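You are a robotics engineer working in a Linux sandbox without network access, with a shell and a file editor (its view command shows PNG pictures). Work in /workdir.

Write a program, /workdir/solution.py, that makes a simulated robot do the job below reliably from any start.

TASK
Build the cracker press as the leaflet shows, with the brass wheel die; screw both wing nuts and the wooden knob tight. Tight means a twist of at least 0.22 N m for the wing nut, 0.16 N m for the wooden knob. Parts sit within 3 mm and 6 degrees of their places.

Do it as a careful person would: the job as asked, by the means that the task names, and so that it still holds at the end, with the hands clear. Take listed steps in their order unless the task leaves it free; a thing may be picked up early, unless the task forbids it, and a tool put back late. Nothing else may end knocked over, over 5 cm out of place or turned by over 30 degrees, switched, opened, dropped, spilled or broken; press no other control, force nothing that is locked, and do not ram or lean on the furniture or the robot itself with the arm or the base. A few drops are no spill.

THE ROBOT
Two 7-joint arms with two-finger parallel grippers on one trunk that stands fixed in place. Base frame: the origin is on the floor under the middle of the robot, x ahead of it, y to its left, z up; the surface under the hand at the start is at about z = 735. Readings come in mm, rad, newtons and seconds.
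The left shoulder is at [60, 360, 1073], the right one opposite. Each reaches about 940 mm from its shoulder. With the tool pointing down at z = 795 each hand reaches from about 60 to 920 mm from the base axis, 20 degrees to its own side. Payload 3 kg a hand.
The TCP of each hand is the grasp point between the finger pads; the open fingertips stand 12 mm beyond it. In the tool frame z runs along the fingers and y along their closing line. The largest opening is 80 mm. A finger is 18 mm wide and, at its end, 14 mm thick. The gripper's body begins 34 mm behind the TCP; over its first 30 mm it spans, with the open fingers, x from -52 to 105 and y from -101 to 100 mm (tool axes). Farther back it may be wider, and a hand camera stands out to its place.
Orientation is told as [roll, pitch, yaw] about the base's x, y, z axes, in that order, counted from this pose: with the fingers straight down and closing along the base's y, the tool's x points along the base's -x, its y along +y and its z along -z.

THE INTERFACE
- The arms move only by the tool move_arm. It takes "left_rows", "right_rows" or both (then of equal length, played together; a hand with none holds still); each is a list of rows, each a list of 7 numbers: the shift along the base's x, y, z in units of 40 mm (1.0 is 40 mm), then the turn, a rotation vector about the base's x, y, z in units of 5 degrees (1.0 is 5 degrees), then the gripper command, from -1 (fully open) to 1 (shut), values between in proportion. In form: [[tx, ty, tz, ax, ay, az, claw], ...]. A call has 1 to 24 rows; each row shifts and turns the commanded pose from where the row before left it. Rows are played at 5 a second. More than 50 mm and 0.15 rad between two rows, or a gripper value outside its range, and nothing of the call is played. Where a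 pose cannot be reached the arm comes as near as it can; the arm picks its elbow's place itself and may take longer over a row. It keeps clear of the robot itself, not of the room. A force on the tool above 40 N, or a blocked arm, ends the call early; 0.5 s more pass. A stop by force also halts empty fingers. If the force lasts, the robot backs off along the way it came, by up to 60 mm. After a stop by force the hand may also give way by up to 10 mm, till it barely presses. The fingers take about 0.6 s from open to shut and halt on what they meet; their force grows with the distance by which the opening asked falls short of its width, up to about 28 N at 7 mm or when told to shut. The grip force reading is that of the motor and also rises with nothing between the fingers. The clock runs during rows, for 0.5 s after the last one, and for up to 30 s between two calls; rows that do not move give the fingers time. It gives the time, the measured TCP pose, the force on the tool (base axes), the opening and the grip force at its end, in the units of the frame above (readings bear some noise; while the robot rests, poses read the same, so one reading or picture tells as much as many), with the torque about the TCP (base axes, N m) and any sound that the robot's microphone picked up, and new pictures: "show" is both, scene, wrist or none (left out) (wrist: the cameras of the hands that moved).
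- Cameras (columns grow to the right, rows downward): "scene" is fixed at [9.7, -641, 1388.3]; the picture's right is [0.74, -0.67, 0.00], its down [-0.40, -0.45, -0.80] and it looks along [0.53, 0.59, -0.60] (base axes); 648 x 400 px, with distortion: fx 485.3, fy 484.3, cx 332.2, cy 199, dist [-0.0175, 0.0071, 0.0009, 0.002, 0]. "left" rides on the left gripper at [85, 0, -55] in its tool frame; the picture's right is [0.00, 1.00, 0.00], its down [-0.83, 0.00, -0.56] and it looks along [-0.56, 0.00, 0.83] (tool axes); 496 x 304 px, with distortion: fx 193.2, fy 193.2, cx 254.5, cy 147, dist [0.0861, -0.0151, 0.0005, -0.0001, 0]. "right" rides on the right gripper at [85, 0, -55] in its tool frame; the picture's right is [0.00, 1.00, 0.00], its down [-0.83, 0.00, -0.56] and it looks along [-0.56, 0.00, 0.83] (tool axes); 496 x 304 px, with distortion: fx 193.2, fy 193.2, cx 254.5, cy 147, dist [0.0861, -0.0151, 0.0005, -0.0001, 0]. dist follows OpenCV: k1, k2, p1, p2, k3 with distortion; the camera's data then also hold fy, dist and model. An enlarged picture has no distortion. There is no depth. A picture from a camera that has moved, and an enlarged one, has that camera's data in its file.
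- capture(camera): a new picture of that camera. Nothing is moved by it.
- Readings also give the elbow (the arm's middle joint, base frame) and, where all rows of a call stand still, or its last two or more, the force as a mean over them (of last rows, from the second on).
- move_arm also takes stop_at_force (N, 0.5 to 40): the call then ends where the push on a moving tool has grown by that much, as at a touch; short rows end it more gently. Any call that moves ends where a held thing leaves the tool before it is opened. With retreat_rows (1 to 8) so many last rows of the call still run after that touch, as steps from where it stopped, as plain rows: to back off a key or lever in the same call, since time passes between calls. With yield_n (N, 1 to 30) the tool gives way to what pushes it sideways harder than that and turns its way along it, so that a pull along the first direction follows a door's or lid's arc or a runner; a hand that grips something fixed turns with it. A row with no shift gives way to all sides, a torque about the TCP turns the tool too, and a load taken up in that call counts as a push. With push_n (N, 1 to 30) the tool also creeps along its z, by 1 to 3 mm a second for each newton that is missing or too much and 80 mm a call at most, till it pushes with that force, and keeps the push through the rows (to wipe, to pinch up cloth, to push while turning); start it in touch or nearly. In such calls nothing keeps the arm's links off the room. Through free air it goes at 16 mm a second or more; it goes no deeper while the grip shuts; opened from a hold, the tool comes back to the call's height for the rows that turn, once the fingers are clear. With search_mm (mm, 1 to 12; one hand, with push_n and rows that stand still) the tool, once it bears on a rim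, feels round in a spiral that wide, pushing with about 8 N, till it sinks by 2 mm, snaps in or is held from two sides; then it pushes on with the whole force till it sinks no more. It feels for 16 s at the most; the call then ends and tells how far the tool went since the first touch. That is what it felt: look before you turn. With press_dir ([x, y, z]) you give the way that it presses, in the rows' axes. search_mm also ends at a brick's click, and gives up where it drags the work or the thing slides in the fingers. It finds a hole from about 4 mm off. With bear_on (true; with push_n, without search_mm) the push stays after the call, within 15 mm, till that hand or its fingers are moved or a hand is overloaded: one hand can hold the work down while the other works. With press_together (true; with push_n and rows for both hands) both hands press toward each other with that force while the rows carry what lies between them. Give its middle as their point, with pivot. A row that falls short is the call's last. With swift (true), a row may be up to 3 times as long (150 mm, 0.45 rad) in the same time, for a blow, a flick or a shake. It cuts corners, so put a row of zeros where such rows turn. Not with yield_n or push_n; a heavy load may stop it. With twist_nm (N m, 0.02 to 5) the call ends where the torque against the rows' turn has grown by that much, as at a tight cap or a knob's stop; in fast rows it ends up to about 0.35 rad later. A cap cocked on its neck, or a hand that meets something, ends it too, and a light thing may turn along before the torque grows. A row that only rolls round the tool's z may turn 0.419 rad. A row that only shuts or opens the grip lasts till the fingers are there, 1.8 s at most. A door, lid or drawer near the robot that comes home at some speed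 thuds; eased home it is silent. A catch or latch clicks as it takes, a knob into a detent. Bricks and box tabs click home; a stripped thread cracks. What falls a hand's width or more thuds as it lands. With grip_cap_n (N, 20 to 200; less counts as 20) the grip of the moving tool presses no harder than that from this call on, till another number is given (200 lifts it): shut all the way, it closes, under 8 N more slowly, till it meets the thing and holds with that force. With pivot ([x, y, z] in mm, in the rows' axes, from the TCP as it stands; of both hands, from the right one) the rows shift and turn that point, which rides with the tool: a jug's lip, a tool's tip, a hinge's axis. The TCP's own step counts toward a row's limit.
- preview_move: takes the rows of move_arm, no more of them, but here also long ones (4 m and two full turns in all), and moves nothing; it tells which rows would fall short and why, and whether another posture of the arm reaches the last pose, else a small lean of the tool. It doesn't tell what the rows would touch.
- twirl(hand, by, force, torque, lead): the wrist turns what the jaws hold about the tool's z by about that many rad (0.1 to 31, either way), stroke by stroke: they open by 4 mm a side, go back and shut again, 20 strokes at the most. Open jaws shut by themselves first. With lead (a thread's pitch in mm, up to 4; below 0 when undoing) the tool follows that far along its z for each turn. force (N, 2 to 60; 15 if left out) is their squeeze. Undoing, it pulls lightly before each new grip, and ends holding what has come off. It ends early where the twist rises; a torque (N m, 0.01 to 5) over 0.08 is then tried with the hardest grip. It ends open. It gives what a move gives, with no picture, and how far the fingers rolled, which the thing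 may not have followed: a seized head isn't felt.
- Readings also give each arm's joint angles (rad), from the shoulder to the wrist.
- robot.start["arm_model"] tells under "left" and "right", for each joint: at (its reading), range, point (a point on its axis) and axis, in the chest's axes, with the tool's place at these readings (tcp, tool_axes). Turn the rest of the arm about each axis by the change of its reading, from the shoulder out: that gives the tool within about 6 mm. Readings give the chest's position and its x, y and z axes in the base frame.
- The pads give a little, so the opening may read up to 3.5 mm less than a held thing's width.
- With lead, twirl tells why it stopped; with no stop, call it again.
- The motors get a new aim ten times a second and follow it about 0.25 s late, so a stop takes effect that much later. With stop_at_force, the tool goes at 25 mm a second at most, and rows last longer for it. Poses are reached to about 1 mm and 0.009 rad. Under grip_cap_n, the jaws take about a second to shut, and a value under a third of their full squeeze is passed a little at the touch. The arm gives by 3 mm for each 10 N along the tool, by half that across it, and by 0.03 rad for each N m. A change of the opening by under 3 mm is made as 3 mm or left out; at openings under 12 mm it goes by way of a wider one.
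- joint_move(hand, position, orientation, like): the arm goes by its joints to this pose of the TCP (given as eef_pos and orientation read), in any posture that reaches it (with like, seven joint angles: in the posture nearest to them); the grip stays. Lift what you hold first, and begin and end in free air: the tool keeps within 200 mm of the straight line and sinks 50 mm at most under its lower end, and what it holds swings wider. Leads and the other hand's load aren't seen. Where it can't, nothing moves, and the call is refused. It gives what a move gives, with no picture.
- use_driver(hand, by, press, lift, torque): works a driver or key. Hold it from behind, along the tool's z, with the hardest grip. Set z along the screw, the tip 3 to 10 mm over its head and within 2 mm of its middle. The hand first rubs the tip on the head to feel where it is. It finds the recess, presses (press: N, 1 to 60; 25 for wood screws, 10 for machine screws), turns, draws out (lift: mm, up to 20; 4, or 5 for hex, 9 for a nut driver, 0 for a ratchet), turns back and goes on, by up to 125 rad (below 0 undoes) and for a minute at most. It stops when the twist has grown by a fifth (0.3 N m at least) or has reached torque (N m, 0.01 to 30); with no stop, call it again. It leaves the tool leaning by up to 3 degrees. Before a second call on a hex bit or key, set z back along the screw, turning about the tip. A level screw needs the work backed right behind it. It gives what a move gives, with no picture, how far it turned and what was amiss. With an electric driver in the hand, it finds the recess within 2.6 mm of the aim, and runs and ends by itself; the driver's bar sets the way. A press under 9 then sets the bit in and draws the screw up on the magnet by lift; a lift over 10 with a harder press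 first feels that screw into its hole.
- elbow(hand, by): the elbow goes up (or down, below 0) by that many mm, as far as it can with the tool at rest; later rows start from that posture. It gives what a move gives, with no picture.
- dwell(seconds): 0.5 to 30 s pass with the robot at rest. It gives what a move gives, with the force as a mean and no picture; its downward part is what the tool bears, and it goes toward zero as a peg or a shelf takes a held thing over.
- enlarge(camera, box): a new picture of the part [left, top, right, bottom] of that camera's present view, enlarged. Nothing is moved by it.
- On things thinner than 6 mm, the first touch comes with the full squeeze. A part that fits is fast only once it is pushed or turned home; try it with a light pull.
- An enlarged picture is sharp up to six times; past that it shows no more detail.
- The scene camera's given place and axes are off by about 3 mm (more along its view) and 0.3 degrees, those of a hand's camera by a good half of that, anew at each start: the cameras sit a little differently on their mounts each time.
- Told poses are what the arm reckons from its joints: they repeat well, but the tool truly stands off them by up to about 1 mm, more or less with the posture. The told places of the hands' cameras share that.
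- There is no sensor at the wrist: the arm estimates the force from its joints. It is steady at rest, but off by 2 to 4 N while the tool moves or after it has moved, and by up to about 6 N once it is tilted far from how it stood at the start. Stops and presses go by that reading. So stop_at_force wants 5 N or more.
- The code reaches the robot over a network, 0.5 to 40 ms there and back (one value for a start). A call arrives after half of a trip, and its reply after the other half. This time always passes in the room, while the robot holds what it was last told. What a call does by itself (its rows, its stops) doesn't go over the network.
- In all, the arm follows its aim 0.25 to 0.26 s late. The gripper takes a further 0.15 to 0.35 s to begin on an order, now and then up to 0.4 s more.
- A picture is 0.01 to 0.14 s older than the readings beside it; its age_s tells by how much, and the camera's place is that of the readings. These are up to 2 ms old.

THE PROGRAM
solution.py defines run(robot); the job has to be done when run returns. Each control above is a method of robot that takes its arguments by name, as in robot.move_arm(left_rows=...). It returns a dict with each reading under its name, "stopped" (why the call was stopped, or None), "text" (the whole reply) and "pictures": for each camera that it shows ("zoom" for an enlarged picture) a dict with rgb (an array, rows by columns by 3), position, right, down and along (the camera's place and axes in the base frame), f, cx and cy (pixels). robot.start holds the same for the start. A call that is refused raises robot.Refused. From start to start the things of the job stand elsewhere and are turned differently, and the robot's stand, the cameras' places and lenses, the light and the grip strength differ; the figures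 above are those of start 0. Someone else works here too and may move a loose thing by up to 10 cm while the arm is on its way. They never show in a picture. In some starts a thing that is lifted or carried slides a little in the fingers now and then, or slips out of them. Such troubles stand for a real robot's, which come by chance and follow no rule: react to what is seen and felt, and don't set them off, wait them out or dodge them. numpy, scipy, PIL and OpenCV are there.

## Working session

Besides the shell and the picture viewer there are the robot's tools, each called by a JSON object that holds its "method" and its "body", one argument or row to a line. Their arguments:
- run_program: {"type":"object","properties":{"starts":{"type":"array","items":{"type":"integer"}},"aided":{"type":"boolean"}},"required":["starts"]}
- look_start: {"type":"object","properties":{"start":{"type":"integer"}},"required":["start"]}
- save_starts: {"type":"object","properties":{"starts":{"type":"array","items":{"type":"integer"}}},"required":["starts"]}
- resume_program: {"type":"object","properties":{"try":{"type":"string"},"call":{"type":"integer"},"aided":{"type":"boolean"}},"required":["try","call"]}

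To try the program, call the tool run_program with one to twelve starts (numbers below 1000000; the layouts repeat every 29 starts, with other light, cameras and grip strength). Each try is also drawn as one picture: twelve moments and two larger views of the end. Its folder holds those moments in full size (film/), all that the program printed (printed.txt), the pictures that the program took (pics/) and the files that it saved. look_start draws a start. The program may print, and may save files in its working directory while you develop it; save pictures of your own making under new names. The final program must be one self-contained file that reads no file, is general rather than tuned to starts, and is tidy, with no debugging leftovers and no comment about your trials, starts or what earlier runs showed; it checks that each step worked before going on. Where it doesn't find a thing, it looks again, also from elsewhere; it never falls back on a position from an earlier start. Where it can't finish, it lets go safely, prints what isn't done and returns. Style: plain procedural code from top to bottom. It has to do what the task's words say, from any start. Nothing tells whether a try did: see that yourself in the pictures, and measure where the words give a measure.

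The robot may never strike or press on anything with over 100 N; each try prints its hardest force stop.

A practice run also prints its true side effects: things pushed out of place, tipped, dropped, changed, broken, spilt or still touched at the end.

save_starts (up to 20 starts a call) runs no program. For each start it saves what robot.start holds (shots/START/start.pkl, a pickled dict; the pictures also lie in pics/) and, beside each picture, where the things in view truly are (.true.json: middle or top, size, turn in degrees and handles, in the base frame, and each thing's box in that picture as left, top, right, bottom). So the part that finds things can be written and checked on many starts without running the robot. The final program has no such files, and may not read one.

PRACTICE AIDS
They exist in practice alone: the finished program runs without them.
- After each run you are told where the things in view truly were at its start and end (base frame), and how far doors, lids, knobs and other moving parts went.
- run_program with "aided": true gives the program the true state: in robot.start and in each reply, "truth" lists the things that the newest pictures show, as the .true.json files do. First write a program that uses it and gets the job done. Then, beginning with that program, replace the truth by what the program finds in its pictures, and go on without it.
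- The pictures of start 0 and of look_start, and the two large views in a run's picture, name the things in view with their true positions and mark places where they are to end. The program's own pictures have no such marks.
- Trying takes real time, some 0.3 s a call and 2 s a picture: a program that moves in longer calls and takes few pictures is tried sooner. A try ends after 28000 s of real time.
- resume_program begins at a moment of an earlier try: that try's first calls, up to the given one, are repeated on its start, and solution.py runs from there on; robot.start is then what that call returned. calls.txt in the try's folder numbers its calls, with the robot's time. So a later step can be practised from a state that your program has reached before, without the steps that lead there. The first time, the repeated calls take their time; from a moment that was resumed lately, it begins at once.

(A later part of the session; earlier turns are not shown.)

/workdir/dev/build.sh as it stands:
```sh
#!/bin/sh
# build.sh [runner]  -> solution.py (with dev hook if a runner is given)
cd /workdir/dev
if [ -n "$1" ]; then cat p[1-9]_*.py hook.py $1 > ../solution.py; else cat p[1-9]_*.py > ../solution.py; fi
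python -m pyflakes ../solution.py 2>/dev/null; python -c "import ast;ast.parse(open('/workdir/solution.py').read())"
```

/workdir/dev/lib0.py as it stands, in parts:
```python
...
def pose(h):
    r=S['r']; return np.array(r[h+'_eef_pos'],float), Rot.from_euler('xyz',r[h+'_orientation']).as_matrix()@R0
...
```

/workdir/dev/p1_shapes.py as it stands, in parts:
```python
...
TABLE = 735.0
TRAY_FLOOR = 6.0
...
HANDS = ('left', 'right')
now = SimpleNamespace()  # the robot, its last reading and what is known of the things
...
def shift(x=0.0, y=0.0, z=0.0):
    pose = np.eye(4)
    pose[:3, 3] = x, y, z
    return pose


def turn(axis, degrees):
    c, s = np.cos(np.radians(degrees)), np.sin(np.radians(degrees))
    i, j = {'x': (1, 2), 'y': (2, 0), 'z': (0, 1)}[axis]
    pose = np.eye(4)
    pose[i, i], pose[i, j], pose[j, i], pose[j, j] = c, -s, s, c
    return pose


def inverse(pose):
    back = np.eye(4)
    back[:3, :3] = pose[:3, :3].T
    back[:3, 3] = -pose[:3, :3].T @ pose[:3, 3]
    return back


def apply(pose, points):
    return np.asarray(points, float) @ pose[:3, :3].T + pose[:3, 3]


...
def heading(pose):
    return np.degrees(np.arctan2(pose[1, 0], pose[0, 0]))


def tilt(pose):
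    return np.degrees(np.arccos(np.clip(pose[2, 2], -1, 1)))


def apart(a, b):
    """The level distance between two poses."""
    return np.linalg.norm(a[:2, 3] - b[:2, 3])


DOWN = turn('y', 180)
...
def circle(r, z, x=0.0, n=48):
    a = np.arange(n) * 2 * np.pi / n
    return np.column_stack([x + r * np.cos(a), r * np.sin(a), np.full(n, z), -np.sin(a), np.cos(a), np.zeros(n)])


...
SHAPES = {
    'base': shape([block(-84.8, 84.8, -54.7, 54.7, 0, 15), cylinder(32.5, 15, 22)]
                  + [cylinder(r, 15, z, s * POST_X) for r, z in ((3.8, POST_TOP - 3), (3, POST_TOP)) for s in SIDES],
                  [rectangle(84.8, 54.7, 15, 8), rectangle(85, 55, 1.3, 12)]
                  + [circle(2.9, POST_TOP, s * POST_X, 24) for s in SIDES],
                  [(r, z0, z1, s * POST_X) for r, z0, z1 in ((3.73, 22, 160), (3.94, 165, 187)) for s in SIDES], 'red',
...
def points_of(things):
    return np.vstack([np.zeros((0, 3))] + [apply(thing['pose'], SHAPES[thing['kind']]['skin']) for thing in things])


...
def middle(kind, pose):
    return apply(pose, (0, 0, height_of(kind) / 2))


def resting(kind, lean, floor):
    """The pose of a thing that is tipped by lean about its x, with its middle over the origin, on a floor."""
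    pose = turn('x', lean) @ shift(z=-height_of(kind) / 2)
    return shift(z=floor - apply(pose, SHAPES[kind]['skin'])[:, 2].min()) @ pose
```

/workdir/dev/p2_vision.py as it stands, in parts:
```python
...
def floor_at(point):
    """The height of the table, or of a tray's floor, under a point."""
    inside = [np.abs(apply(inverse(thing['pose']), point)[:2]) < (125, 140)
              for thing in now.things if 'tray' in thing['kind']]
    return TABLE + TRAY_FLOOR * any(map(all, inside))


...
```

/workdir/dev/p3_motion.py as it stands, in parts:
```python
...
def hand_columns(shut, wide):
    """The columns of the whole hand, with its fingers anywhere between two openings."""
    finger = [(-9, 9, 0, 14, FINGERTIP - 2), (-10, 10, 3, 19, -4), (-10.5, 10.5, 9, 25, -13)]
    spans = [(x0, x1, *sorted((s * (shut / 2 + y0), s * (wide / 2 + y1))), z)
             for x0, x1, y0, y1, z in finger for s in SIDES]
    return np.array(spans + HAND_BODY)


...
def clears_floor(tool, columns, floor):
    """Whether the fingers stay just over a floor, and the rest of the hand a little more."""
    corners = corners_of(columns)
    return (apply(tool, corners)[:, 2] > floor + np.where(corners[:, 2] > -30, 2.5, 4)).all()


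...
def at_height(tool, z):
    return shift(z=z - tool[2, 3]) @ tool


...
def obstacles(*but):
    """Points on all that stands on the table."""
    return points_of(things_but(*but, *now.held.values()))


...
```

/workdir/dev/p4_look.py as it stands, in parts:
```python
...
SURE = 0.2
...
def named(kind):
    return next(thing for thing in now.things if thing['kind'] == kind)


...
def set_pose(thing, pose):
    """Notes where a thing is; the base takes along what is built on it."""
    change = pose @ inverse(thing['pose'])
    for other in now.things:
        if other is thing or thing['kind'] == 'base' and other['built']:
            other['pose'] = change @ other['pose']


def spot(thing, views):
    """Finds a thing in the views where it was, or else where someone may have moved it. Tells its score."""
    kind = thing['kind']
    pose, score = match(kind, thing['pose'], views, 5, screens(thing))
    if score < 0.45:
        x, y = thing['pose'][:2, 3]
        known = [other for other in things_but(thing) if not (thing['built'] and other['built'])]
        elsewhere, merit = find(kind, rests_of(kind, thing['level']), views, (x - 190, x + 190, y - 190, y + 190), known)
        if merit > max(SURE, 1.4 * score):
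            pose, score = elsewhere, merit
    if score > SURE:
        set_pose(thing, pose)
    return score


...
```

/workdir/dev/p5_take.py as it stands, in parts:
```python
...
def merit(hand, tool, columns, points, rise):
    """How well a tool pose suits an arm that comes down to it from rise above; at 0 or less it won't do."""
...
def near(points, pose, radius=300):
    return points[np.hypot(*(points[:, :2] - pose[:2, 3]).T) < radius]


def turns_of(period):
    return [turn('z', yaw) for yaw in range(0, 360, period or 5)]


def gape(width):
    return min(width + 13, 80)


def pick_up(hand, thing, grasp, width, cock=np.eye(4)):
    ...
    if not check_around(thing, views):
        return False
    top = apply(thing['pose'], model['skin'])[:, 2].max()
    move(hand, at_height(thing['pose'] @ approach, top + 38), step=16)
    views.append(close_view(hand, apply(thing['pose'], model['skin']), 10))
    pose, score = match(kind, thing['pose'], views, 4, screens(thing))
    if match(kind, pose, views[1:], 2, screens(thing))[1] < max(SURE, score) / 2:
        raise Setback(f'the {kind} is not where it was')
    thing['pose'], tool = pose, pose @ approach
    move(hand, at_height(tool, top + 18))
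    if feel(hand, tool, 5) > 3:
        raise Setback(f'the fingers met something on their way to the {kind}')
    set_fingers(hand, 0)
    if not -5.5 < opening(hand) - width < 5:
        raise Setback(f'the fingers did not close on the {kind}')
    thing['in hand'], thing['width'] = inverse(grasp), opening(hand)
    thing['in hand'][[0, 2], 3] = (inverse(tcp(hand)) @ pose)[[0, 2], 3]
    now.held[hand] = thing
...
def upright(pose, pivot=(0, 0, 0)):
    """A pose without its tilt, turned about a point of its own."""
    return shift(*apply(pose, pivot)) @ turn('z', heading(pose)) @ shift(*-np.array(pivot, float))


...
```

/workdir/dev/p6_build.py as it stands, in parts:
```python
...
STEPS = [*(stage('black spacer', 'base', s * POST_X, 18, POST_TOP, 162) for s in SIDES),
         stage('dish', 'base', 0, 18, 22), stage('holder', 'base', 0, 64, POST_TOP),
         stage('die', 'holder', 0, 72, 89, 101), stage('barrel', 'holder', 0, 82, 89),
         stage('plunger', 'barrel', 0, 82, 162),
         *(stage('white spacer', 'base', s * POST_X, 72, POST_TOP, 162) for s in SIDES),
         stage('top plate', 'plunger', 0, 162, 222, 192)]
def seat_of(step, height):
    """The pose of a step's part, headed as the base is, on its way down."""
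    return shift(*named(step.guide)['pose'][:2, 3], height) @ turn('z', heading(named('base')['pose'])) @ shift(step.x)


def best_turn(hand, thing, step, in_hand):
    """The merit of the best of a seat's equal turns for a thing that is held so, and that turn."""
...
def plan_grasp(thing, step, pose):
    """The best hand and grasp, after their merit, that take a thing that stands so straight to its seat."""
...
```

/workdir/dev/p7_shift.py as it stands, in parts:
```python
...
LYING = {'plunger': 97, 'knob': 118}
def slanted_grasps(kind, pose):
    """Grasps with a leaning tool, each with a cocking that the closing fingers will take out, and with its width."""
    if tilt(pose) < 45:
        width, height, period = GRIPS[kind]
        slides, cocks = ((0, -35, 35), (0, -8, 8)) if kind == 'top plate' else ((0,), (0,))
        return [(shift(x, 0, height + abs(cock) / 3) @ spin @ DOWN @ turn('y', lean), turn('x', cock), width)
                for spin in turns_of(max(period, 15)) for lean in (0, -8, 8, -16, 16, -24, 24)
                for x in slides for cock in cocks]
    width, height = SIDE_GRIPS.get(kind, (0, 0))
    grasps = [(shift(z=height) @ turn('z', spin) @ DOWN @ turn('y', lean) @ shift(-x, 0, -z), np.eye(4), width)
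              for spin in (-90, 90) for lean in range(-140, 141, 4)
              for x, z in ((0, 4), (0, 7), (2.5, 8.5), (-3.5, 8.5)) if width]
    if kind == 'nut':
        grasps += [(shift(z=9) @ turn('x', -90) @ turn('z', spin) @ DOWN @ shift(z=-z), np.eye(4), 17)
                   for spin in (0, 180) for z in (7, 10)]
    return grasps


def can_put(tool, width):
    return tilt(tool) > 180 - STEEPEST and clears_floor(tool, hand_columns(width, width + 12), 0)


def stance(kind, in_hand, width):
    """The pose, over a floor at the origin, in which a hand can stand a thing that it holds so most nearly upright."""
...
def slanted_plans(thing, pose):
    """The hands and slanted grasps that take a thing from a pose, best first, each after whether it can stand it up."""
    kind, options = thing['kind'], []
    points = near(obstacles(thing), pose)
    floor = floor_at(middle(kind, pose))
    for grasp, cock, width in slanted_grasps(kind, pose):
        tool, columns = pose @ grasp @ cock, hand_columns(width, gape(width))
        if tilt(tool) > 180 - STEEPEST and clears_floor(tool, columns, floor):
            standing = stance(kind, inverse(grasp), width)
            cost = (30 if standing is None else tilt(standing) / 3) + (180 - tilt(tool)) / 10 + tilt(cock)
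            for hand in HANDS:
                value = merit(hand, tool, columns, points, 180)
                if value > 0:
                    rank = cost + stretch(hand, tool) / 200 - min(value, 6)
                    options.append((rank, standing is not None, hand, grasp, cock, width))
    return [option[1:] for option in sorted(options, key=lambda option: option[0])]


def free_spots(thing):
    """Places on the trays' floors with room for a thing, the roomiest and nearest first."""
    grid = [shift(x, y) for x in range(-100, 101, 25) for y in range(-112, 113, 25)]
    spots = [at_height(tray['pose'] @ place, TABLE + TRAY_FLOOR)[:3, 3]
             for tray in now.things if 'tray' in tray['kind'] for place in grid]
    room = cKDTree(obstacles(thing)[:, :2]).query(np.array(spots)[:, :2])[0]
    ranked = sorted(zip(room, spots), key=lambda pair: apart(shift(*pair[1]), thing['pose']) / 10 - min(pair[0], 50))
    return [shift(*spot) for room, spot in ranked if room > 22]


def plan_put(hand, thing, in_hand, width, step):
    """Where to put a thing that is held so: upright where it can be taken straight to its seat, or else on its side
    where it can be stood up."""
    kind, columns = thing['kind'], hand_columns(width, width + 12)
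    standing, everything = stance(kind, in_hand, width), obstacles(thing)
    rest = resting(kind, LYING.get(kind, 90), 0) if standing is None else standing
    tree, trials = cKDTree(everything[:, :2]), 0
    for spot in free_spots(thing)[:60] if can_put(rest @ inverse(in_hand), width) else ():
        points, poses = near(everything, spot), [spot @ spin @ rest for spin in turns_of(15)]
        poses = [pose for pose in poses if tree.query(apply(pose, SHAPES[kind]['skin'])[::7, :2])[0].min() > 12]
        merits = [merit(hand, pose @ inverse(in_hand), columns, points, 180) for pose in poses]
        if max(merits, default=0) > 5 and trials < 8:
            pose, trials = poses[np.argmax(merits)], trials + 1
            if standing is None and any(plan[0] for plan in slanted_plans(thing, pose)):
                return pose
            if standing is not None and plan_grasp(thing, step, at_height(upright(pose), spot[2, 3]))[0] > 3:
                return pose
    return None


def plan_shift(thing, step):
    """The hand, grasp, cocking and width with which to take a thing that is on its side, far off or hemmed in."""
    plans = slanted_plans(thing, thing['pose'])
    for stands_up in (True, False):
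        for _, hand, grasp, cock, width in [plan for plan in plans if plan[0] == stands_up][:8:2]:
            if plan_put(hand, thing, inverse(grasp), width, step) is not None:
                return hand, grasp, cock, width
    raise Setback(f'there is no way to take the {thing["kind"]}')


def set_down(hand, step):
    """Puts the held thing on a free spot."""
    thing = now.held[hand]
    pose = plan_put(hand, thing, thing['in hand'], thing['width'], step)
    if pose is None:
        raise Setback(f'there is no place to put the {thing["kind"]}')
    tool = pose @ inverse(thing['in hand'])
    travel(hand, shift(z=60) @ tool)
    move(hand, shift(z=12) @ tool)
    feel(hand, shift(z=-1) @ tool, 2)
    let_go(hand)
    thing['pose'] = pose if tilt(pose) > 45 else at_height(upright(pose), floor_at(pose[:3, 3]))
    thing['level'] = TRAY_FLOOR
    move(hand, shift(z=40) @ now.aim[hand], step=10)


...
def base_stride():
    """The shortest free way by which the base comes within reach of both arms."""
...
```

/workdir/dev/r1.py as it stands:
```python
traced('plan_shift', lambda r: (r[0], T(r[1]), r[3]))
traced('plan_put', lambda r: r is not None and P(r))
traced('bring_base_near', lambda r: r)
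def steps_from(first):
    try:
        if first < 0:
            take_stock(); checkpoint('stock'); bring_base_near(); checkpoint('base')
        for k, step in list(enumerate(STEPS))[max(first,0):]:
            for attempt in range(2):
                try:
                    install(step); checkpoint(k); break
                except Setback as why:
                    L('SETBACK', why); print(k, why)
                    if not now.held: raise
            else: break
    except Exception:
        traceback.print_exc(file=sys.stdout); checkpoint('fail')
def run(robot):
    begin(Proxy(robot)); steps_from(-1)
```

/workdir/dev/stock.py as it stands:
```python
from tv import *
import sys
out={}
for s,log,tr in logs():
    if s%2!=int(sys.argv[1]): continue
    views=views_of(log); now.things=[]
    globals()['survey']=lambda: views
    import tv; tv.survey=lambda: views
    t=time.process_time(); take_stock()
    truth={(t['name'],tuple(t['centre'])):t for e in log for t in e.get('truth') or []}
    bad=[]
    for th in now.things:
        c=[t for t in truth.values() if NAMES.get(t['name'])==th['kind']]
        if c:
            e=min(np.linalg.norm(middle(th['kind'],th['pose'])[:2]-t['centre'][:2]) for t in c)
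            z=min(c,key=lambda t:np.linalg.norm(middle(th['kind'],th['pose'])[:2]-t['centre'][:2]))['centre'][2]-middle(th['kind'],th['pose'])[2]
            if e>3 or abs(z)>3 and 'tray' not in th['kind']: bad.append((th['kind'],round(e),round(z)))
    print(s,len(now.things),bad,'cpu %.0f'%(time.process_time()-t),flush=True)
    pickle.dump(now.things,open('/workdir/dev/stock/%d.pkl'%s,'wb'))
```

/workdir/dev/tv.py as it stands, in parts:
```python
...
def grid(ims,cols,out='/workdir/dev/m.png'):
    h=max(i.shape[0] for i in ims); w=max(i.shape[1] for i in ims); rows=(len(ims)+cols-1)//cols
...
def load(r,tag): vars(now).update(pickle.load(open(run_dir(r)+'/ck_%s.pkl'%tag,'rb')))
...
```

```bash
cd /workdir/dev && cat > t.py <<'EOF'
from tv import *
ims=[]
for s,kind,xy in ((1,'nut',(437,-196)),(3,'nut',(517,-182)),(6,'nut',(527,-290)),(6,'nut',(549,-394)),(12,'nut',(637,-82)),(16,'nut',(366,-209)),(19,'nut',(501,-264)),(4,'top plate',(856,363))):
    now.things=pickle.load(open('stock/%d.pkl'%s,'rb')); now.held={}
    set_pose(named('base'),shift(*base_stride())@named('base')['pose'])
    now.things=[t for t in now.things if t['kind'] in (kind,'nut','ring','knob','spare die','base','leaflet') or 'tray' in t['kind']]
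    thing=min([t for t in now.things if t['kind']==kind],key=lambda t:apart(t['pose'],shift(*xy))); pose=thing['pose']
    points=near(obstacles(thing),pose); floor=floor_at(middle(kind,pose))
    ok=[(g@c,w) for g,c,w in slanted_grasps(kind,pose) if tilt(pose@g@c)>124 and clears_floor(pose@g@c,hand_columns(w,gape(w)),floor)]
    m=[max(merit(h,pose@g,hand_columns(w,gape(w)),points,180) for h in HANDS) for g,w in ok]
    print(s,kind,middle(kind,pose),'roll %.0f'%np.degrees(np.arcsin(pose[2,0])),floor,'plans',[p[0] for p in slanted_plans(thing,pose)].count(True),len(slanted_plans(thing,pose)),'ok',len(ok),{w:round(max(x for x,(g,ww) in zip(m,ok) if ww==w),1) for w in set(w for g,w in ok)})
    im=np.full((300,300,3),255,np.uint8); c=middle(kind,pose)
    for pts,col in ((points,None),(points_of([thing]),(255,0,0))):
        for p in pts[np.argsort(pts[:,2])]:
            g=int(np.clip(220-(p[2]-735)*10,0,220)); cv2.circle(im,(int(150-(p[1]-c[1])*1.5),int(150-(p[0]-c[0])*1.5)),1,col or (g,g,220),-1)
    ims.append(im)
grid(ims,4)
EOF
python t.py
```

```text
1 nut [ 428.45 -202.65  743.26] roll 4 735.0 plans 0 0 ok 19 {17: np.float64(-2.3), 37.5: np.float64(-4.5)}
3 nut [ 506.82 -179.15  749.26] roll 3 741.0 plans 0 0 ok 38 {17: np.float64(-0.4), 37.5: np.float64(-1.1)}
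6 nut [ 519.52 -282.33  749.25] roll 0 741.0 plans 0 0 ok 72 {17: np.float64(-0.2), 37.5: np.float64(-1.2)}
6 nut [ 553.24 -403.1   749.21] roll 5 741.0 plans 0 0 ok 10 {17: np.float64(-0.8), 37.5: np.float64(-3.6)}
12 nut [627.6  -86.9  749.13] roll 5 741.0 plans 0 0 ok 12 {17: np.float64(-0.6), 37.5: np.float64(-3.0)}
16 nut [ 356.96 -213.3   749.3 ] roll -3 741.0 plans 0 0 ok 40 {17: np.float64(-0.4), 37.5: np.float64(-0.5)}
19 nut [ 500.12 -273.99  743.25] roll 0 735.0 plans 0 0 ok 72 {17: np.float64(-3.8), 37.5: np.float64(-0.1)}
4 top plate [856.78 362.67 751.57] roll -3 741.0 plans 40 40 ok 112 {52: np.float64(10.6)}
```

View /workdir/dev/m.png

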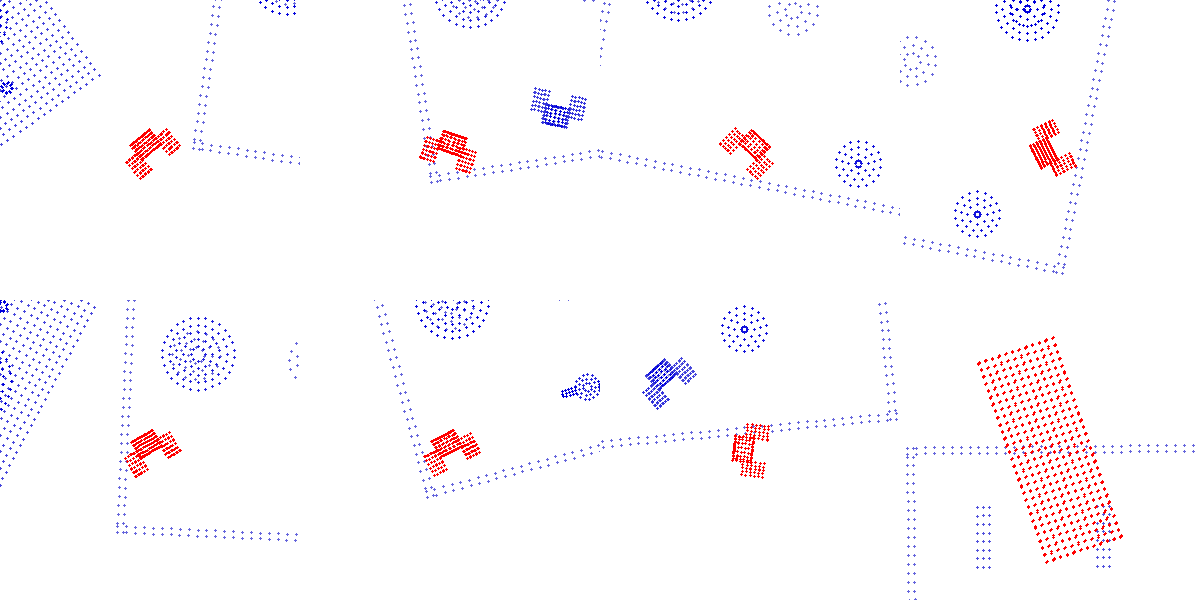

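```bash
cd /workdir/dev && python - <<'EOF'
s=open('p7_shift.py').read()
a=s.index("    if kind == 'nut':\n        grasps +="); b=s.index("    return grasps\n")
s=s[:a]+'''    if kind == 'nut':
        over_boss = inverse(pose) @ shift(*apply(pose, (0, 0, 6)) + (0, 0, 15)) @ turn('z', heading(pose))
        grasps += [(over_boss @ turn('z', spin) @ DOWN, turn('z', cock), width)
                   for spin, width in ((0, 13), (90, 16), (180, 13), (270, 16)) for cock in (0, -15, 15, -30, 30)]
'''+s[b:]
s=s.replace("(180 - tilt(tool)) / 10 + tilt(cock)\n","(180 - tilt(tool)) / 10\n            cost += tilt(cock) + abs(heading(cock)) / 5\n")
open('p7_shift.py','w').write(s)
s=open('p4_look.py').read()
s=s.replace("    if score > SURE:\n        set_pose(thing, pose)","    if score > SURE and np.abs(points_of([thing]) - apply(pose, SHAPES[kind]['skin'])).max() > 2.5:\n        set_pose(thing, pose)")
open('p4_look.py','w').write(s)
EOF
cat > t.py <<'EOF'
from tv import *
for s in (2,4):
    now.things=pickle.load(open('stock/%d.pkl'%s,'rb')); now.held={}
    set_pose(named('base'),shift(*base_stride())@named('base')['pose'])
    for step in STEPS[:-1]:
        t=[t for t in now.things if t['kind']==step.kind and not t['built']][0]; t['pose']=seat_of(step,step.seat); t['built']=True
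    step=STEPS[-1]; thing=named('top plate'); plans=slanted_plans(thing,thing['pose']); print(s,len(plans))
    for ok,hand,grasp,cock,width in plans[:3]:
        in_hand=inverse(grasp); standing=stance('top plate',in_hand,width); ev=obstacles(thing); tree=cKDTree(ev[:,:2]); cols=hand_columns(width,width+12)
        spots=free_spots(thing); out=[]
        for spot in spots:
            poses=[spot@sp@standing for sp in turns_of(15)]
            poses=[p for p in poses if tree.query(apply(p,SHAPES['top plate']['skin'])[::7,:2])[0].min()>12]
            out.append((len(poses),round(max([merit(hand,p@grasp,cols,near(ev,spot),180) for p in poses],default=0))))
        print(hand,grasp[:3,3],len(spots),[(i,*o) for i,o in enumerate(out) if o[0]])
EOF
python t.py
```

```text
2 2
left [35.  0. 17.] 74 [(2, 2, -4), (4, 2, -1), (6, 2, -1), (7, 2, -4), (8, 2, -1), (9, 2, -1), (12, 2, 8), (15, 4, 10), (43, 6, -99), (44, 2, -99), (45, 9, -99), (46, 2, -99), (47, 1, -99), (48, 4, -99), (49, 2, -99), (55, 2, -99)]
left [35.  0. 17.] 74 [(2, 2, -3), (4, 2, -1), (6, 2, -1), (7, 2, -4), (8, 2, -2), (9, 2, -2), (12, 2, -2), (15, 4, 10), (43, 6, -99), (44, 2, -99), (45, 9, -99), (46, 2, -99), (47, 1, -99), (48, 4, -99), (49, 2, -99), (55, 2, -99)]
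4 40
left [-35.   0.  17.] 70 [(1, 2, -4), (4, 2, -1), (6, 2, -1), (7, 2, -4), (8, 2, -1), (9, 2, -1), (13, 2, 5), (15, 4, 10)]
left [35.  0. 17.] 70 [(1, 2, -2), (4, 2, -1), (6, 2, -1), (7, 2, 0), (8, 2, -1), (9, 2, -1), (13, 2, 11), (15, 4, 9)]
left [35.  0. 17.] 70 [(1, 2, -2), (4, 2, -1), (6, 2, -1), (7, 2, 0), (8, 2, -1), (9, 2, -2), (13, 2, 9), (15, 4, 11)]
```

```bash
cd /workdir/dev && cat >> t.py <<'EOF'
        spot=spots[15]
        for p in [spot@sp@standing for sp in turns_of(15)]:
            if tree.query(apply(p,SHAPES['top plate']['skin'])[::7,:2])[0].min()>12:
                q=at_height(upright(p),741); g=shift(z=17)@DOWN
                print('   ',q[:3,3],round(heading(q)),round(merit(hand,p@grasp,cols,near(ev,spot),180)),plan_grasp(thing,step,q)[:2],merit(hand,q@g,hand_columns(52,65),near(ev,q),180),best_turn(hand,thing,step,inverse(g))[0])
        break
EOF
python t.py | cut -c1-160
```

```text
2 2
left [35.  0. 17.] 74 [(2, 2, -4), (4, 2, -1), (6, 2, -1), (7, 2, -4), (8, 2, -1), (9, 2, -1), (12, 2, 8), (15, 4, 10), (43, 6, -99), (44, 2, -99), (45, 9, -99)
    [669.6  124.72 741.  ] 0 -3 (0, None) -2.9380828340939136 10.386278323309174
    [669.6  124.72 741.  ] 165 4 (0, None) -2.512904318162582 10.386278323309174
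    [669.6  124.72 741.  ] 180 10 (0, None) -2.614475735306503 10.386278323309174
    [669.6  124.72 741.  ] -15 2 (0, None) -3.039653756722655 10.386278323309174
4 40
left [-35.   0.  17.] 70 [(1, 2, -4), (4, 2, -1), (6, 2, -1), (7, 2, -4), (8, 2, -1), (9, 2, -1), (13, 2, 5), (15, 4, 10)]
    [682.75 280.91 741.  ] 0 10 (0, None) -3.0129973847997196 10.5269258921852
    [682.75 280.91 741.  ] 165 -99 (0, None) -99.0 10.5269258921852
    [682.75 280.91 741.  ] 180 -4 (0, None) -2.504792320897904 10.5269258921852
    [682.75 280.91 741.  ] -15 5 (0, None) -3.1139320773895838 10.5269258921852
```

```bash
cd /workdir/dev && python - <<'EOF'
s=open('p7_shift.py').read()
a=s.index("def free_spots"); b=s.index("def plan_shift")
s=s[:a]+'''def free_spots(thing):
    """Places on and between the trays with room for a thing, the roomiest and nearest first."""
    trays = [other['pose'][:2, 3] for other in now.things if 'tray' in other['kind']]
    (x0, y0), (x1, y1) = np.mean(trays, 0) - (100, 0), np.mean(trays, 0) + (100, 0)
    y0, y1 = np.min(trays, 0)[1] - 100, np.max(trays, 0)[1] + 100
    spots = np.array([(x, y, floor_at((x, y, 0))) for x in np.arange(x0, x1 + 1, 25) for y in np.arange(y0, y1, 25)])
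    room = cKDTree(obstacles(thing)[:, :2]).query(spots[:, :2])[0]
    cost = np.hypot(*(spots[:, :2] - thing['pose'][:2, 3]).T) / 10 - np.minimum(room, 55)
    return [shift(*spots[k]) for k in np.argsort(cost) if room[k] > 22]


def plan_put(hand, thing, in_hand, width, step):
    """Where to put a thing that is held so: upright where it can be taken straight to its seat, or else on its side
    where it can be stood up."""
    kind, columns = thing['kind'], hand_columns(width, width + 12)
    standing, everything = stance(kind, in_hand, width), obstacles(thing)
    rest = resting(kind, LYING.get(kind, 90), 0) if standing is None else standing
    tree, trials = cKDTree(everything[:, :2]), 0
    for spot in free_spots(thing)[:80] if can_put(rest @ inverse(in_hand), width) else ():
        points, poses = near(everything, spot), [spot @ spin @ rest for spin in turns_of(15)]
        poses = [pose for pose in poses if tree.query(apply(pose, SHAPES[kind]['skin'])[::7, :2])[0].min() > 12]
        merits = [merit(hand, pose @ inverse(in_hand), columns, points, 180) for pose in poses]
        if max(merits, default=0) > 5 and trials < 20:
            pose, trials = poses[np.argmax(merits)], trials + 1
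            if standing is None and any(plan[0] for plan in slanted_plans(thing, pose)):
                return pose
            if standing is not None and plan_grasp(thing, step, at_height(upright(pose), spot[2, 3]))[0] > 5:
                return pose
    return None


'''+s[b:]
s=s.replace('''    (x0, y0), (x1, y1) = np.mean(trays, 0) - (100, 0), np.mean(trays, 0) + (100, 0)
    y0, y1 = np.min(trays, 0)[1] - 100, np.max(trays, 0)[1] + 100
    spots = np.array([(x, y, floor_at((x, y, 0))) for x in np.arange(x0, x1 + 1, 25) for y in np.arange(y0, y1, 25)])
''','''    (x0, y0), (x1, y1) = np.min(trays, 0) - 100, np.max(trays, 0) + 100
    spots = np.array([(x, y, floor_at((x, y, 0))) for x in np.arange(x0, x1, 25) for y in np.arange(y0, y1, 25)])
''')
s=s.replace("    thing['level'] = TRAY_FLOOR\n","    thing['level'] = floor_at(pose[:3, 3]) - TABLE\n")
open('p7_shift.py','w').write(s)
EOF
(python plan.py 0 & python plan.py 1; wait) 2>&1 | sort -n
```

```text
0 nut:r0/0>90 nut:r33/0>25 cpu 8
1 nut:l-26/0>14 nut:r0/0>90 nut:r-26/0>14 cpu 17
2 base[-55  35] white:l8/0>0 top p:l-13/0>0 nut:l-10/0>25 cpu 7
3 nut:r0/0>90 nut:r-21/0>17 nut:r-25/0>14 cpu 7
4 base[-10 -10] top p:l-21/0>0 nut:r0/0>90 nut:r-26/0>14 nut:r-14/0>21 cpu 12
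5 nut:r-22/0>17 nut:r-13/0>21 cpu 6
6 nut:r0/0>90 nut:r-26/0>14 nut:r0/0>90 nut:r-10/0>25 cpu 13
7 base[-20  15] top p:l-11/0>0 nut:r-25/0>14 nut:r0/0>90 nut:r-14/0>21 cpu 10
9 ring tight 2.9 cpu 3
10 nut:r0/0>90 nut:r-26/0>14 cpu 8
12 base[-45 -20] black:l-16/0>0 nut:r0/0>90 nut:r-21/0>17 nut:r-18/0>21 knob:r-8/0>0 cpu 11
14 base[-35  15] nut:r-14/0>23 cpu 6
16 FAIL black spacer [433. 324. 741.] nut:r0/0>90 nut:r-26/0>14 cpu 14
17 nut:r0/0>90 nut:l-21/0>17 nut:r0/0>90 nut:r-14/0>21 cpu 14
18 nut:r0/0>90 nut:r-14/0>21 cpu 10
19 dish:l-7/0>0 nut:r0/0>90 nut:r-14/0>23 FAIL nut [ 501. -264.  743.] cpu 10
```

```bash
cd /workdir/dev && python - <<'EOF'
s=open('p7_shift.py').read()
s=s.replace('''        grasps += [(over_boss @ turn('z', spin) @ DOWN, turn('z', cock), width)
                   for spin, width in ((0, 13), (90, 16), (180, 13), (270, 16)) for cock in (0, -15, 15, -30, 30)]
''','''        grasps += [(over_boss @ turn('z', spin) @ DOWN @ shift(x), turn('z', cock), width)
                   for spin, width in ((0, 13), (90, 16), (180, 13), (270, 16))
                   for cock, x in ((0, 0), (-15, 0), (15, 0), (-30, 0), (30, 0), (2, -5), (2, 5))]
''')
open('p7_shift.py','w').write(s)
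s=open('p5_take.py').read()
s=s.replace('''    thing['pose'], tool = pose, pose @ approach
''','''    before, thing['pose'], tool = thing['pose'] @ approach, pose, pose @ approach
    if np.abs(tool - before)[:3, :3].max() > 0.15:
        return False
''')
open('p5_take.py','w').write(s)
EOF
./build.sh r1.py
```

```text
(no output)
```

{"method": "run_program", "body": {
  "starts": [0,2,12,16],
  "aided": true
}}

```text
start 0: the program ran to its end; ended at 373 s after 255 calls; force stops 0; side effects: cp yoke is still touched; picture: runs/016_start0/film.png
truly, at the start (base frame, mm): press base middle [538.0, -72.0, 830.0], turned -158.0 degrees; steel drip dish middle [539.0, 108.0, 750.0], turned -73.0 degrees; short black spacer middle [433.0, 117.0, 764.0], turned 180.0 degrees; long white spacer middle [598.0, 104.0, 786.0], turned -94.0 degrees; short black spacer middle [481.0, 228.0, 764.0], turned -152.0 degrees; long white spacer middle [658.0, 100.0, 786.0], turned -94.0 degrees; die holder middle [542.0, 229.0, 761.0], turned -94.0 degrees; red top plate middle [704.0, 224.0, 751.0], turned -83.0 degrees; brass wheel die middle [554.0, -361.0, 752.0], turned -89.0 degrees; press barrel middle [652.0, -284.0, 781.0], turned -89.0 degrees; plunger middle [622.0, -368.0, 811.0], turned -112.0 degrees; blue stop ring middle [477.0, -437.0, 748.0], turned -89.0 degrees; wing nut middle [515.0, -459.0, 749.0], turned 98.0 degrees; wing nut middle [476.0, -357.0, 751.0], turned -89.0 degrees; wooden knob middle [585.0, -447.0, 761.0], turned 83.0 degrees; press parts tray middle [559.0, 193.0, 747.0], turned -94.0 degrees
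truly, at the end (base frame, mm): press base middle [538.0, -72.0, 830.0], turned -158.0 degrees; steel drip dish middle [539.0, -71.0, 762.0], turned -56.0 degrees; short black spacer middle [486.0, -93.0, 776.0], turned 174.0 degrees; long white spacer middle [486.0, -93.0, 852.0], turned -142.0 degrees; short black spacer middle [589.0, -51.0, 776.0], turned 153.0 degrees; long white spacer middle [590.0, -51.0, 852.0], turned -112.0 degrees; die holder middle [538.0, -72.0, 811.0], turned -158.0 degrees; red top plate middle [505.0, -86.0, 983.0], turned -157.0 degrees; press barrel middle [538.0, -73.0, 857.0], turned -67.0 degrees; plunger middle [539.0, -73.0, 887.0], turned -67.0 degrees; blue stop ring middle [477.0, -437.0, 748.0], turned -89.0 degrees; wing nut middle [515.0, -457.0, 749.0], turned 98.0 degrees; wing nut middle [476.0, -357.0, 751.0], turned -89.0 degrees; wooden knob middle [585.0, -447.0, 761.0], turned 83.0 degrees; steel ribbon die middle [552.0, -283.0, 752.0], turned -89.0 degrees; press fittings tray middle [574.0, -360.0, 741.0], turned -89.0 degrees
9 the plunger is not to be seen
9 the plunger is not to be seen

start 2: the program ran to its end; ended at 145 s after 82 calls; force stops 0; side effects: none; picture: runs/016_start2/film.png
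truly, at the start (base frame, mm): press base middle [701.0, -72.0, 830.0], turned 168.0 degrees; steel drip dish middle [623.0, 99.0, 750.0], turned -88.0 degrees; short black spacer middle [581.0, 284.0, 764.0], turned -13.0 degrees; long white spacer middle [753.0, 93.0, 786.0], turned -88.0 degrees; short black spacer middle [774.0, 217.0, 764.0], turned 104.0 degrees; long white spacer middle [813.0, 95.0, 786.0], turned -88.0 degrees; die holder middle [684.0, 211.0, 761.0], turned -88.0 degrees; red top plate middle [879.0, 213.0, 747.0], turned -51.0 degrees; brass wheel die middle [661.0, -375.0, 752.0], turned -82.0 degrees; press barrel middle [730.0, -305.0, 781.0], turned -178.0 degrees; plunger middle [724.0, -396.0, 811.0], turned 108.0 degrees; blue stop ring middle [595.0, -461.0, 748.0], turned -82.0 degrees; wing nut middle [546.0, -226.0, 743.0], turned 115.0 degrees; wing nut middle [583.0, -382.0, 751.0], turned -82.0 degrees; wooden knob middle [708.0, -477.0, 761.0], turned 96.0 degrees; steel ribbon die middle [649.0, -298.0, 752.0], turned -82.0 degrees
truly, at the end (base frame, mm): press base middle [650.0, -42.0, 830.0], turned 169.0 degrees; steel drip dish middle [656.0, 95.0, 750.0], turned -88.0 degrees; short black spacer middle [705.0, -52.0, 776.0], turned -34.0 degrees; long white spacer middle [753.0, 93.0, 786.0], turned -88.0 degrees; short black spacer middle [595.0, -30.0, 776.0], turned 77.0 degrees; long white spacer middle [813.0, 95.0, 786.0], turned -88.0 degrees; die holder middle [684.0, 211.0, 761.0], turned -88.0 degrees; red top plate middle [879.0, 213.0, 747.0], turned -51.0 degrees; brass wheel die middle [661.0, -375.0, 752.0], turned -82.0 degrees; press barrel middle [730.0, -305.0, 781.0], turned -178.0 degrees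; plunger middle [724.0, -396.0, 811.0], turned 108.0 degrees; blue stop ring middle [595.0, -461.0, 748.0], turned -82.0 degrees; wing nut middle [546.0, -226.0, 743.0], turned 115.0 degrees; wing nut middle [583.0, -382.0, 751.0], turned -82.0 degrees; wooden knob middle [708.0, -477.0, 761.0], turned 96.0 degrees; press parts tray middle [706.0, 177.0, 747.0], turned -88.0 degrees
2 the dish is not where it was
Traceback (most recent call last):
  File "solution.py", line 1326, in steps_from
    install(step); checkpoint(k); break
    ~~~~~~~^^^^^^
  File "solution.py", line 1241, in install
    fetch(step)
    ~~~~~^^^^^^
  File "solution.py", line 1229, in fetch
    if pick_up(hand, thing, grasp, GRIPS[step.kind][0]):
       ~~~~~~~^^^^^^^^^^^^^^^^^^^^^^^^^^^^^^^^^^^^^^^^^
  File "solution.py", line 886, in pick_up
    raise Setback(f'the {kind} is not where it was')
<run_path>.Setback: the dish is not where it was

start 12: the program ran to its end; ended at 378 s after 253 calls; force stops 0; side effects: none; picture: runs/016_start12/film.png
truly, at the start (base frame, mm): press base middle [719.0, 58.0, 830.0], turned 152.0 degrees; steel drip dish middle [589.0, 306.0, 750.0], turned 39.0 degrees; short black spacer middle [615.0, 406.0, 764.0], turned 8.0 degrees; long white spacer middle [733.0, 259.0, 786.0], turned -94.0 degrees; short black spacer middle [876.0, 340.0, 758.0], turned 150.0 degrees; long white spacer middle [793.0, 255.0, 786.0], turned -94.0 degrees; die holder middle [678.0, 384.0, 761.0], turned -94.0 degrees; red top plate middle [760.0, 354.0, 755.0], turned 87.0 degrees; brass wheel die middle [688.0, -197.0, 752.0], turned -93.0 degrees; press barrel middle [764.0, -265.0, 781.0], turned -5.0 degrees; plunger middle [604.0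, -155.0, 811.0], turned 73.0 degrees; blue stop ring middle [589.0, -226.0, 748.0], turned 116.0 degrees; wing nut middle [743.0, -181.0, 749.0], turned 86.0 degrees; wing nut middle [628.0, -87.0, 749.0], turned -58.0 degrees; wooden knob middle [836.0, -129.0, 761.0], turned 95.0 degrees; press parts tray middle [695.0, 348.0, 747.0], turned -94.0 degrees
truly, at the end (base frame, mm): press base middle [678.0, 37.0, 830.0], turned 152.0 degrees; steel drip dish middle [677.0, 38.0, 762.0], turned 1.0 degrees; short black spacer middle [728.0, 11.0, 776.0], turned -31.0 degrees; long white spacer middle [728.0, 11.0, 852.0], turned -80.0 degrees; short black spacer middle [629.0, 64.0, 776.0], turned 121.0 degrees; long white spacer middle [628.0, 64.0, 852.0], turned -110.0 degrees; die holder middle [678.0, 38.0, 812.0], turned -28.0 degrees; red top plate middle [708.0, -45.0, 808.0], turned 65.0 degrees; press barrel middle [678.0, 38.0, 857.0], turned 56.0 degrees; blue stop ring middle [589.0, -227.0, 748.0], turned 116.0 degrees; wing nut middle [743.0, -179.0, 750.0], turned 86.0 degrees; wing nut middle [629.0, -89.0, 750.0], turned -58.0 degrees; wooden knob middle [836.0, -129.0, 761.0], turned 95.0 degrees; steel ribbon die middle [692.0, -120.0, 752.0], turned -93.0 degrees; press fittings tray middle [708.0, -198.0, 741.0], turned -93.0 degrees; cracker press leaflet middle [1019.0, 26.0, 868.0], turned -103.0 degrees
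1 the left hand was stopped: stopped in row 13 (left hand): the arm was blocked; the commanded pose is now the measured one
9 the top plate slipped out of the fingers
Traceback (most recent call last):
  File "solution.py", line 1326, in steps_from
    install(step); checkpoint(k); break
    ~~~~~~~^^^^^^
  File "solution.py", line 1242, in install
    insert(*now.held, step)
    ~~~~~~^^^^^^^^^^^^^^^^^
  File "solution.py", line 1043, in insert
    spin = line_up(hand, step)
  File "solution.py", line 1005, in line_up
    travel(hand, seat_of(step, step.entry + 20) @ aside @ spin @ inverse(thing['in hand']) @ shift(x=-35))
    ~~~~~~^^^^^^^^^^^^^^^^^^^^^^^^^^^^^^^^^^^^^^^^^^^^^^^^^^^^^^^^^^^^^^^^^^^^^^^^^^^^^^^^^^^^^^^^^^^^^^^^
  File "solution.py", line 701, in travel
    stopped = play(hand, way(hand, start, poses[0], 25) + poses[1:] + poses[-1:])
  File "solution.py", line 642, in play
    follow_load(hand)
    ~~~~~~~~~~~^^^^^^
  File "solution.py", line 630, in follow_load
    raise Setback(f'the {thing["kind"]} slipped out of the fingers')
<run_path>.Setback: the top plate slipped out of the fingers

start 16: the program ran to its end; ended at 248 s after 168 calls; force stops 0; side effects: none; picture: runs/016_start16/film.png
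truly, at the start (base frame, mm): press base middle [476.0, 10.0, 830.0], turned 166.0 degrees; steel drip dish middle [400.0, 266.0, 750.0], turned -97.0 degrees; short black spacer middle [493.0, 428.0, 758.0], turned -155.0 degrees; long white spacer middle [548.0, 201.0, 786.0], turned -95.0 degrees; short black spacer middle [432.0, 323.0, 764.0], turned 15.0 degrees; long white spacer middle [608.0, 196.0, 786.0], turned -95.0 degrees; die holder middle [493.0, 326.0, 761.0], turned -95.0 degrees; red top plate middle [684.0, 295.0, 748.0], turned -26.0 degrees; brass wheel die middle [477.0, -289.0, 752.0], turned -75.0 degrees; press barrel middle [554.0, -191.0, 781.0], turned -75.0 degrees; plunger middle [571.0, -290.0, 811.0], turned 61.0 degrees; blue stop ring middle [444.0, -394.0, 748.0], turned 26.0 degrees; wing nut middle [358.0, -212.0, 749.0], turned -61.0 degrees; wing nut middle [400.0, -304.0, 751.0], turned -75.0 degrees; wooden knob middle [568.0, -375.0, 761.0], turned 164.0 degrees; press parts tray middle [510.0, 290.0, 747.0], turned -95.0 degrees
truly, at the end (base frame, mm): press base middle [476.0, 10.0, 830.0], turned 166.0 degrees; steel drip dish middle [475.0, 10.0, 762.0], turned -151.0 degrees; short black spacer middle [530.0, -4.0, 776.0], turned -150.0 degrees; long white spacer middle [548.0, 201.0, 786.0], turned -95.0 degrees; short black spacer middle [422.0, 24.0, 776.0], turned -89.0 degrees; long white spacer middle [608.0, 196.0, 786.0], turned -95.0 degrees; die holder middle [477.0, 9.0, 811.0], turned -14.0 degrees; red top plate middle [684.0, 295.0, 748.0], turned -26.0 degrees; brass wheel die middle [477.0, 9.0, 812.0], turned 7.0 degrees; press barrel middle [477.0, 10.0, 857.0], turned -43.0 degrees; plunger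 middle [570.0, -289.0, 811.0], turned 62.0 degrees; blue stop ring middle [444.0, -394.0, 748.0], turned 26.0 degrees; wing nut middle [357.0, -211.0, 749.0], turned -61.0 degrees; wing nut middle [400.0, -304.0, 751.0], turned -75.0 degrees; wooden knob middle [568.0, -375.0, 761.0], turned 164.0 degrees; press fittings tray middle [496.0, -284.0, 741.0], turned -75.0 degrees
6 the plunger slipped out of the fingers
Traceback (most recent call last):
  File "solution.py", line 1326, in steps_from
    install(step); checkpoint(k); break
    ~~~~~~~^^^^^^
  File "solution.py", line 1242, in install
    insert(*now.held, step)
    ~~~~~~^^^^^^^^^^^^^^^^^
  File "solution.py", line 1043, in insert
    spin = line_up(hand, step)
  File "solution.py", line 1005, in line_up
    travel(hand, seat_of(step, step.entry + 20) @ aside @ spin @ inverse(thing['in hand']) @ shift(x=-35))
    ~~~~~~^^^^^^^^^^^^^^^^^^^^^^^^^^^^^^^^^^^^^^^^^^^^^^^^^^^^^^^^^^^^^^^^^^^^^^^^^^^^^^^^^^^^^^^^^^^^^^^^
  File "solution.py", line 701, in travel
    stopped = play(hand, way(hand, start, poses[0], 25) + poses[1:] + poses[-1:])
  File "solution.py", line 642, in play
    follow_load(hand)
    ~~~~~~~~~~~^^^^^^
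  File "solution.py", line 630, in follow_load
    raise Setback(f'the {thing["kind"]} slipped out of the fingers')
<run_path>.Setback: the plunger slipped out of the fingers
```

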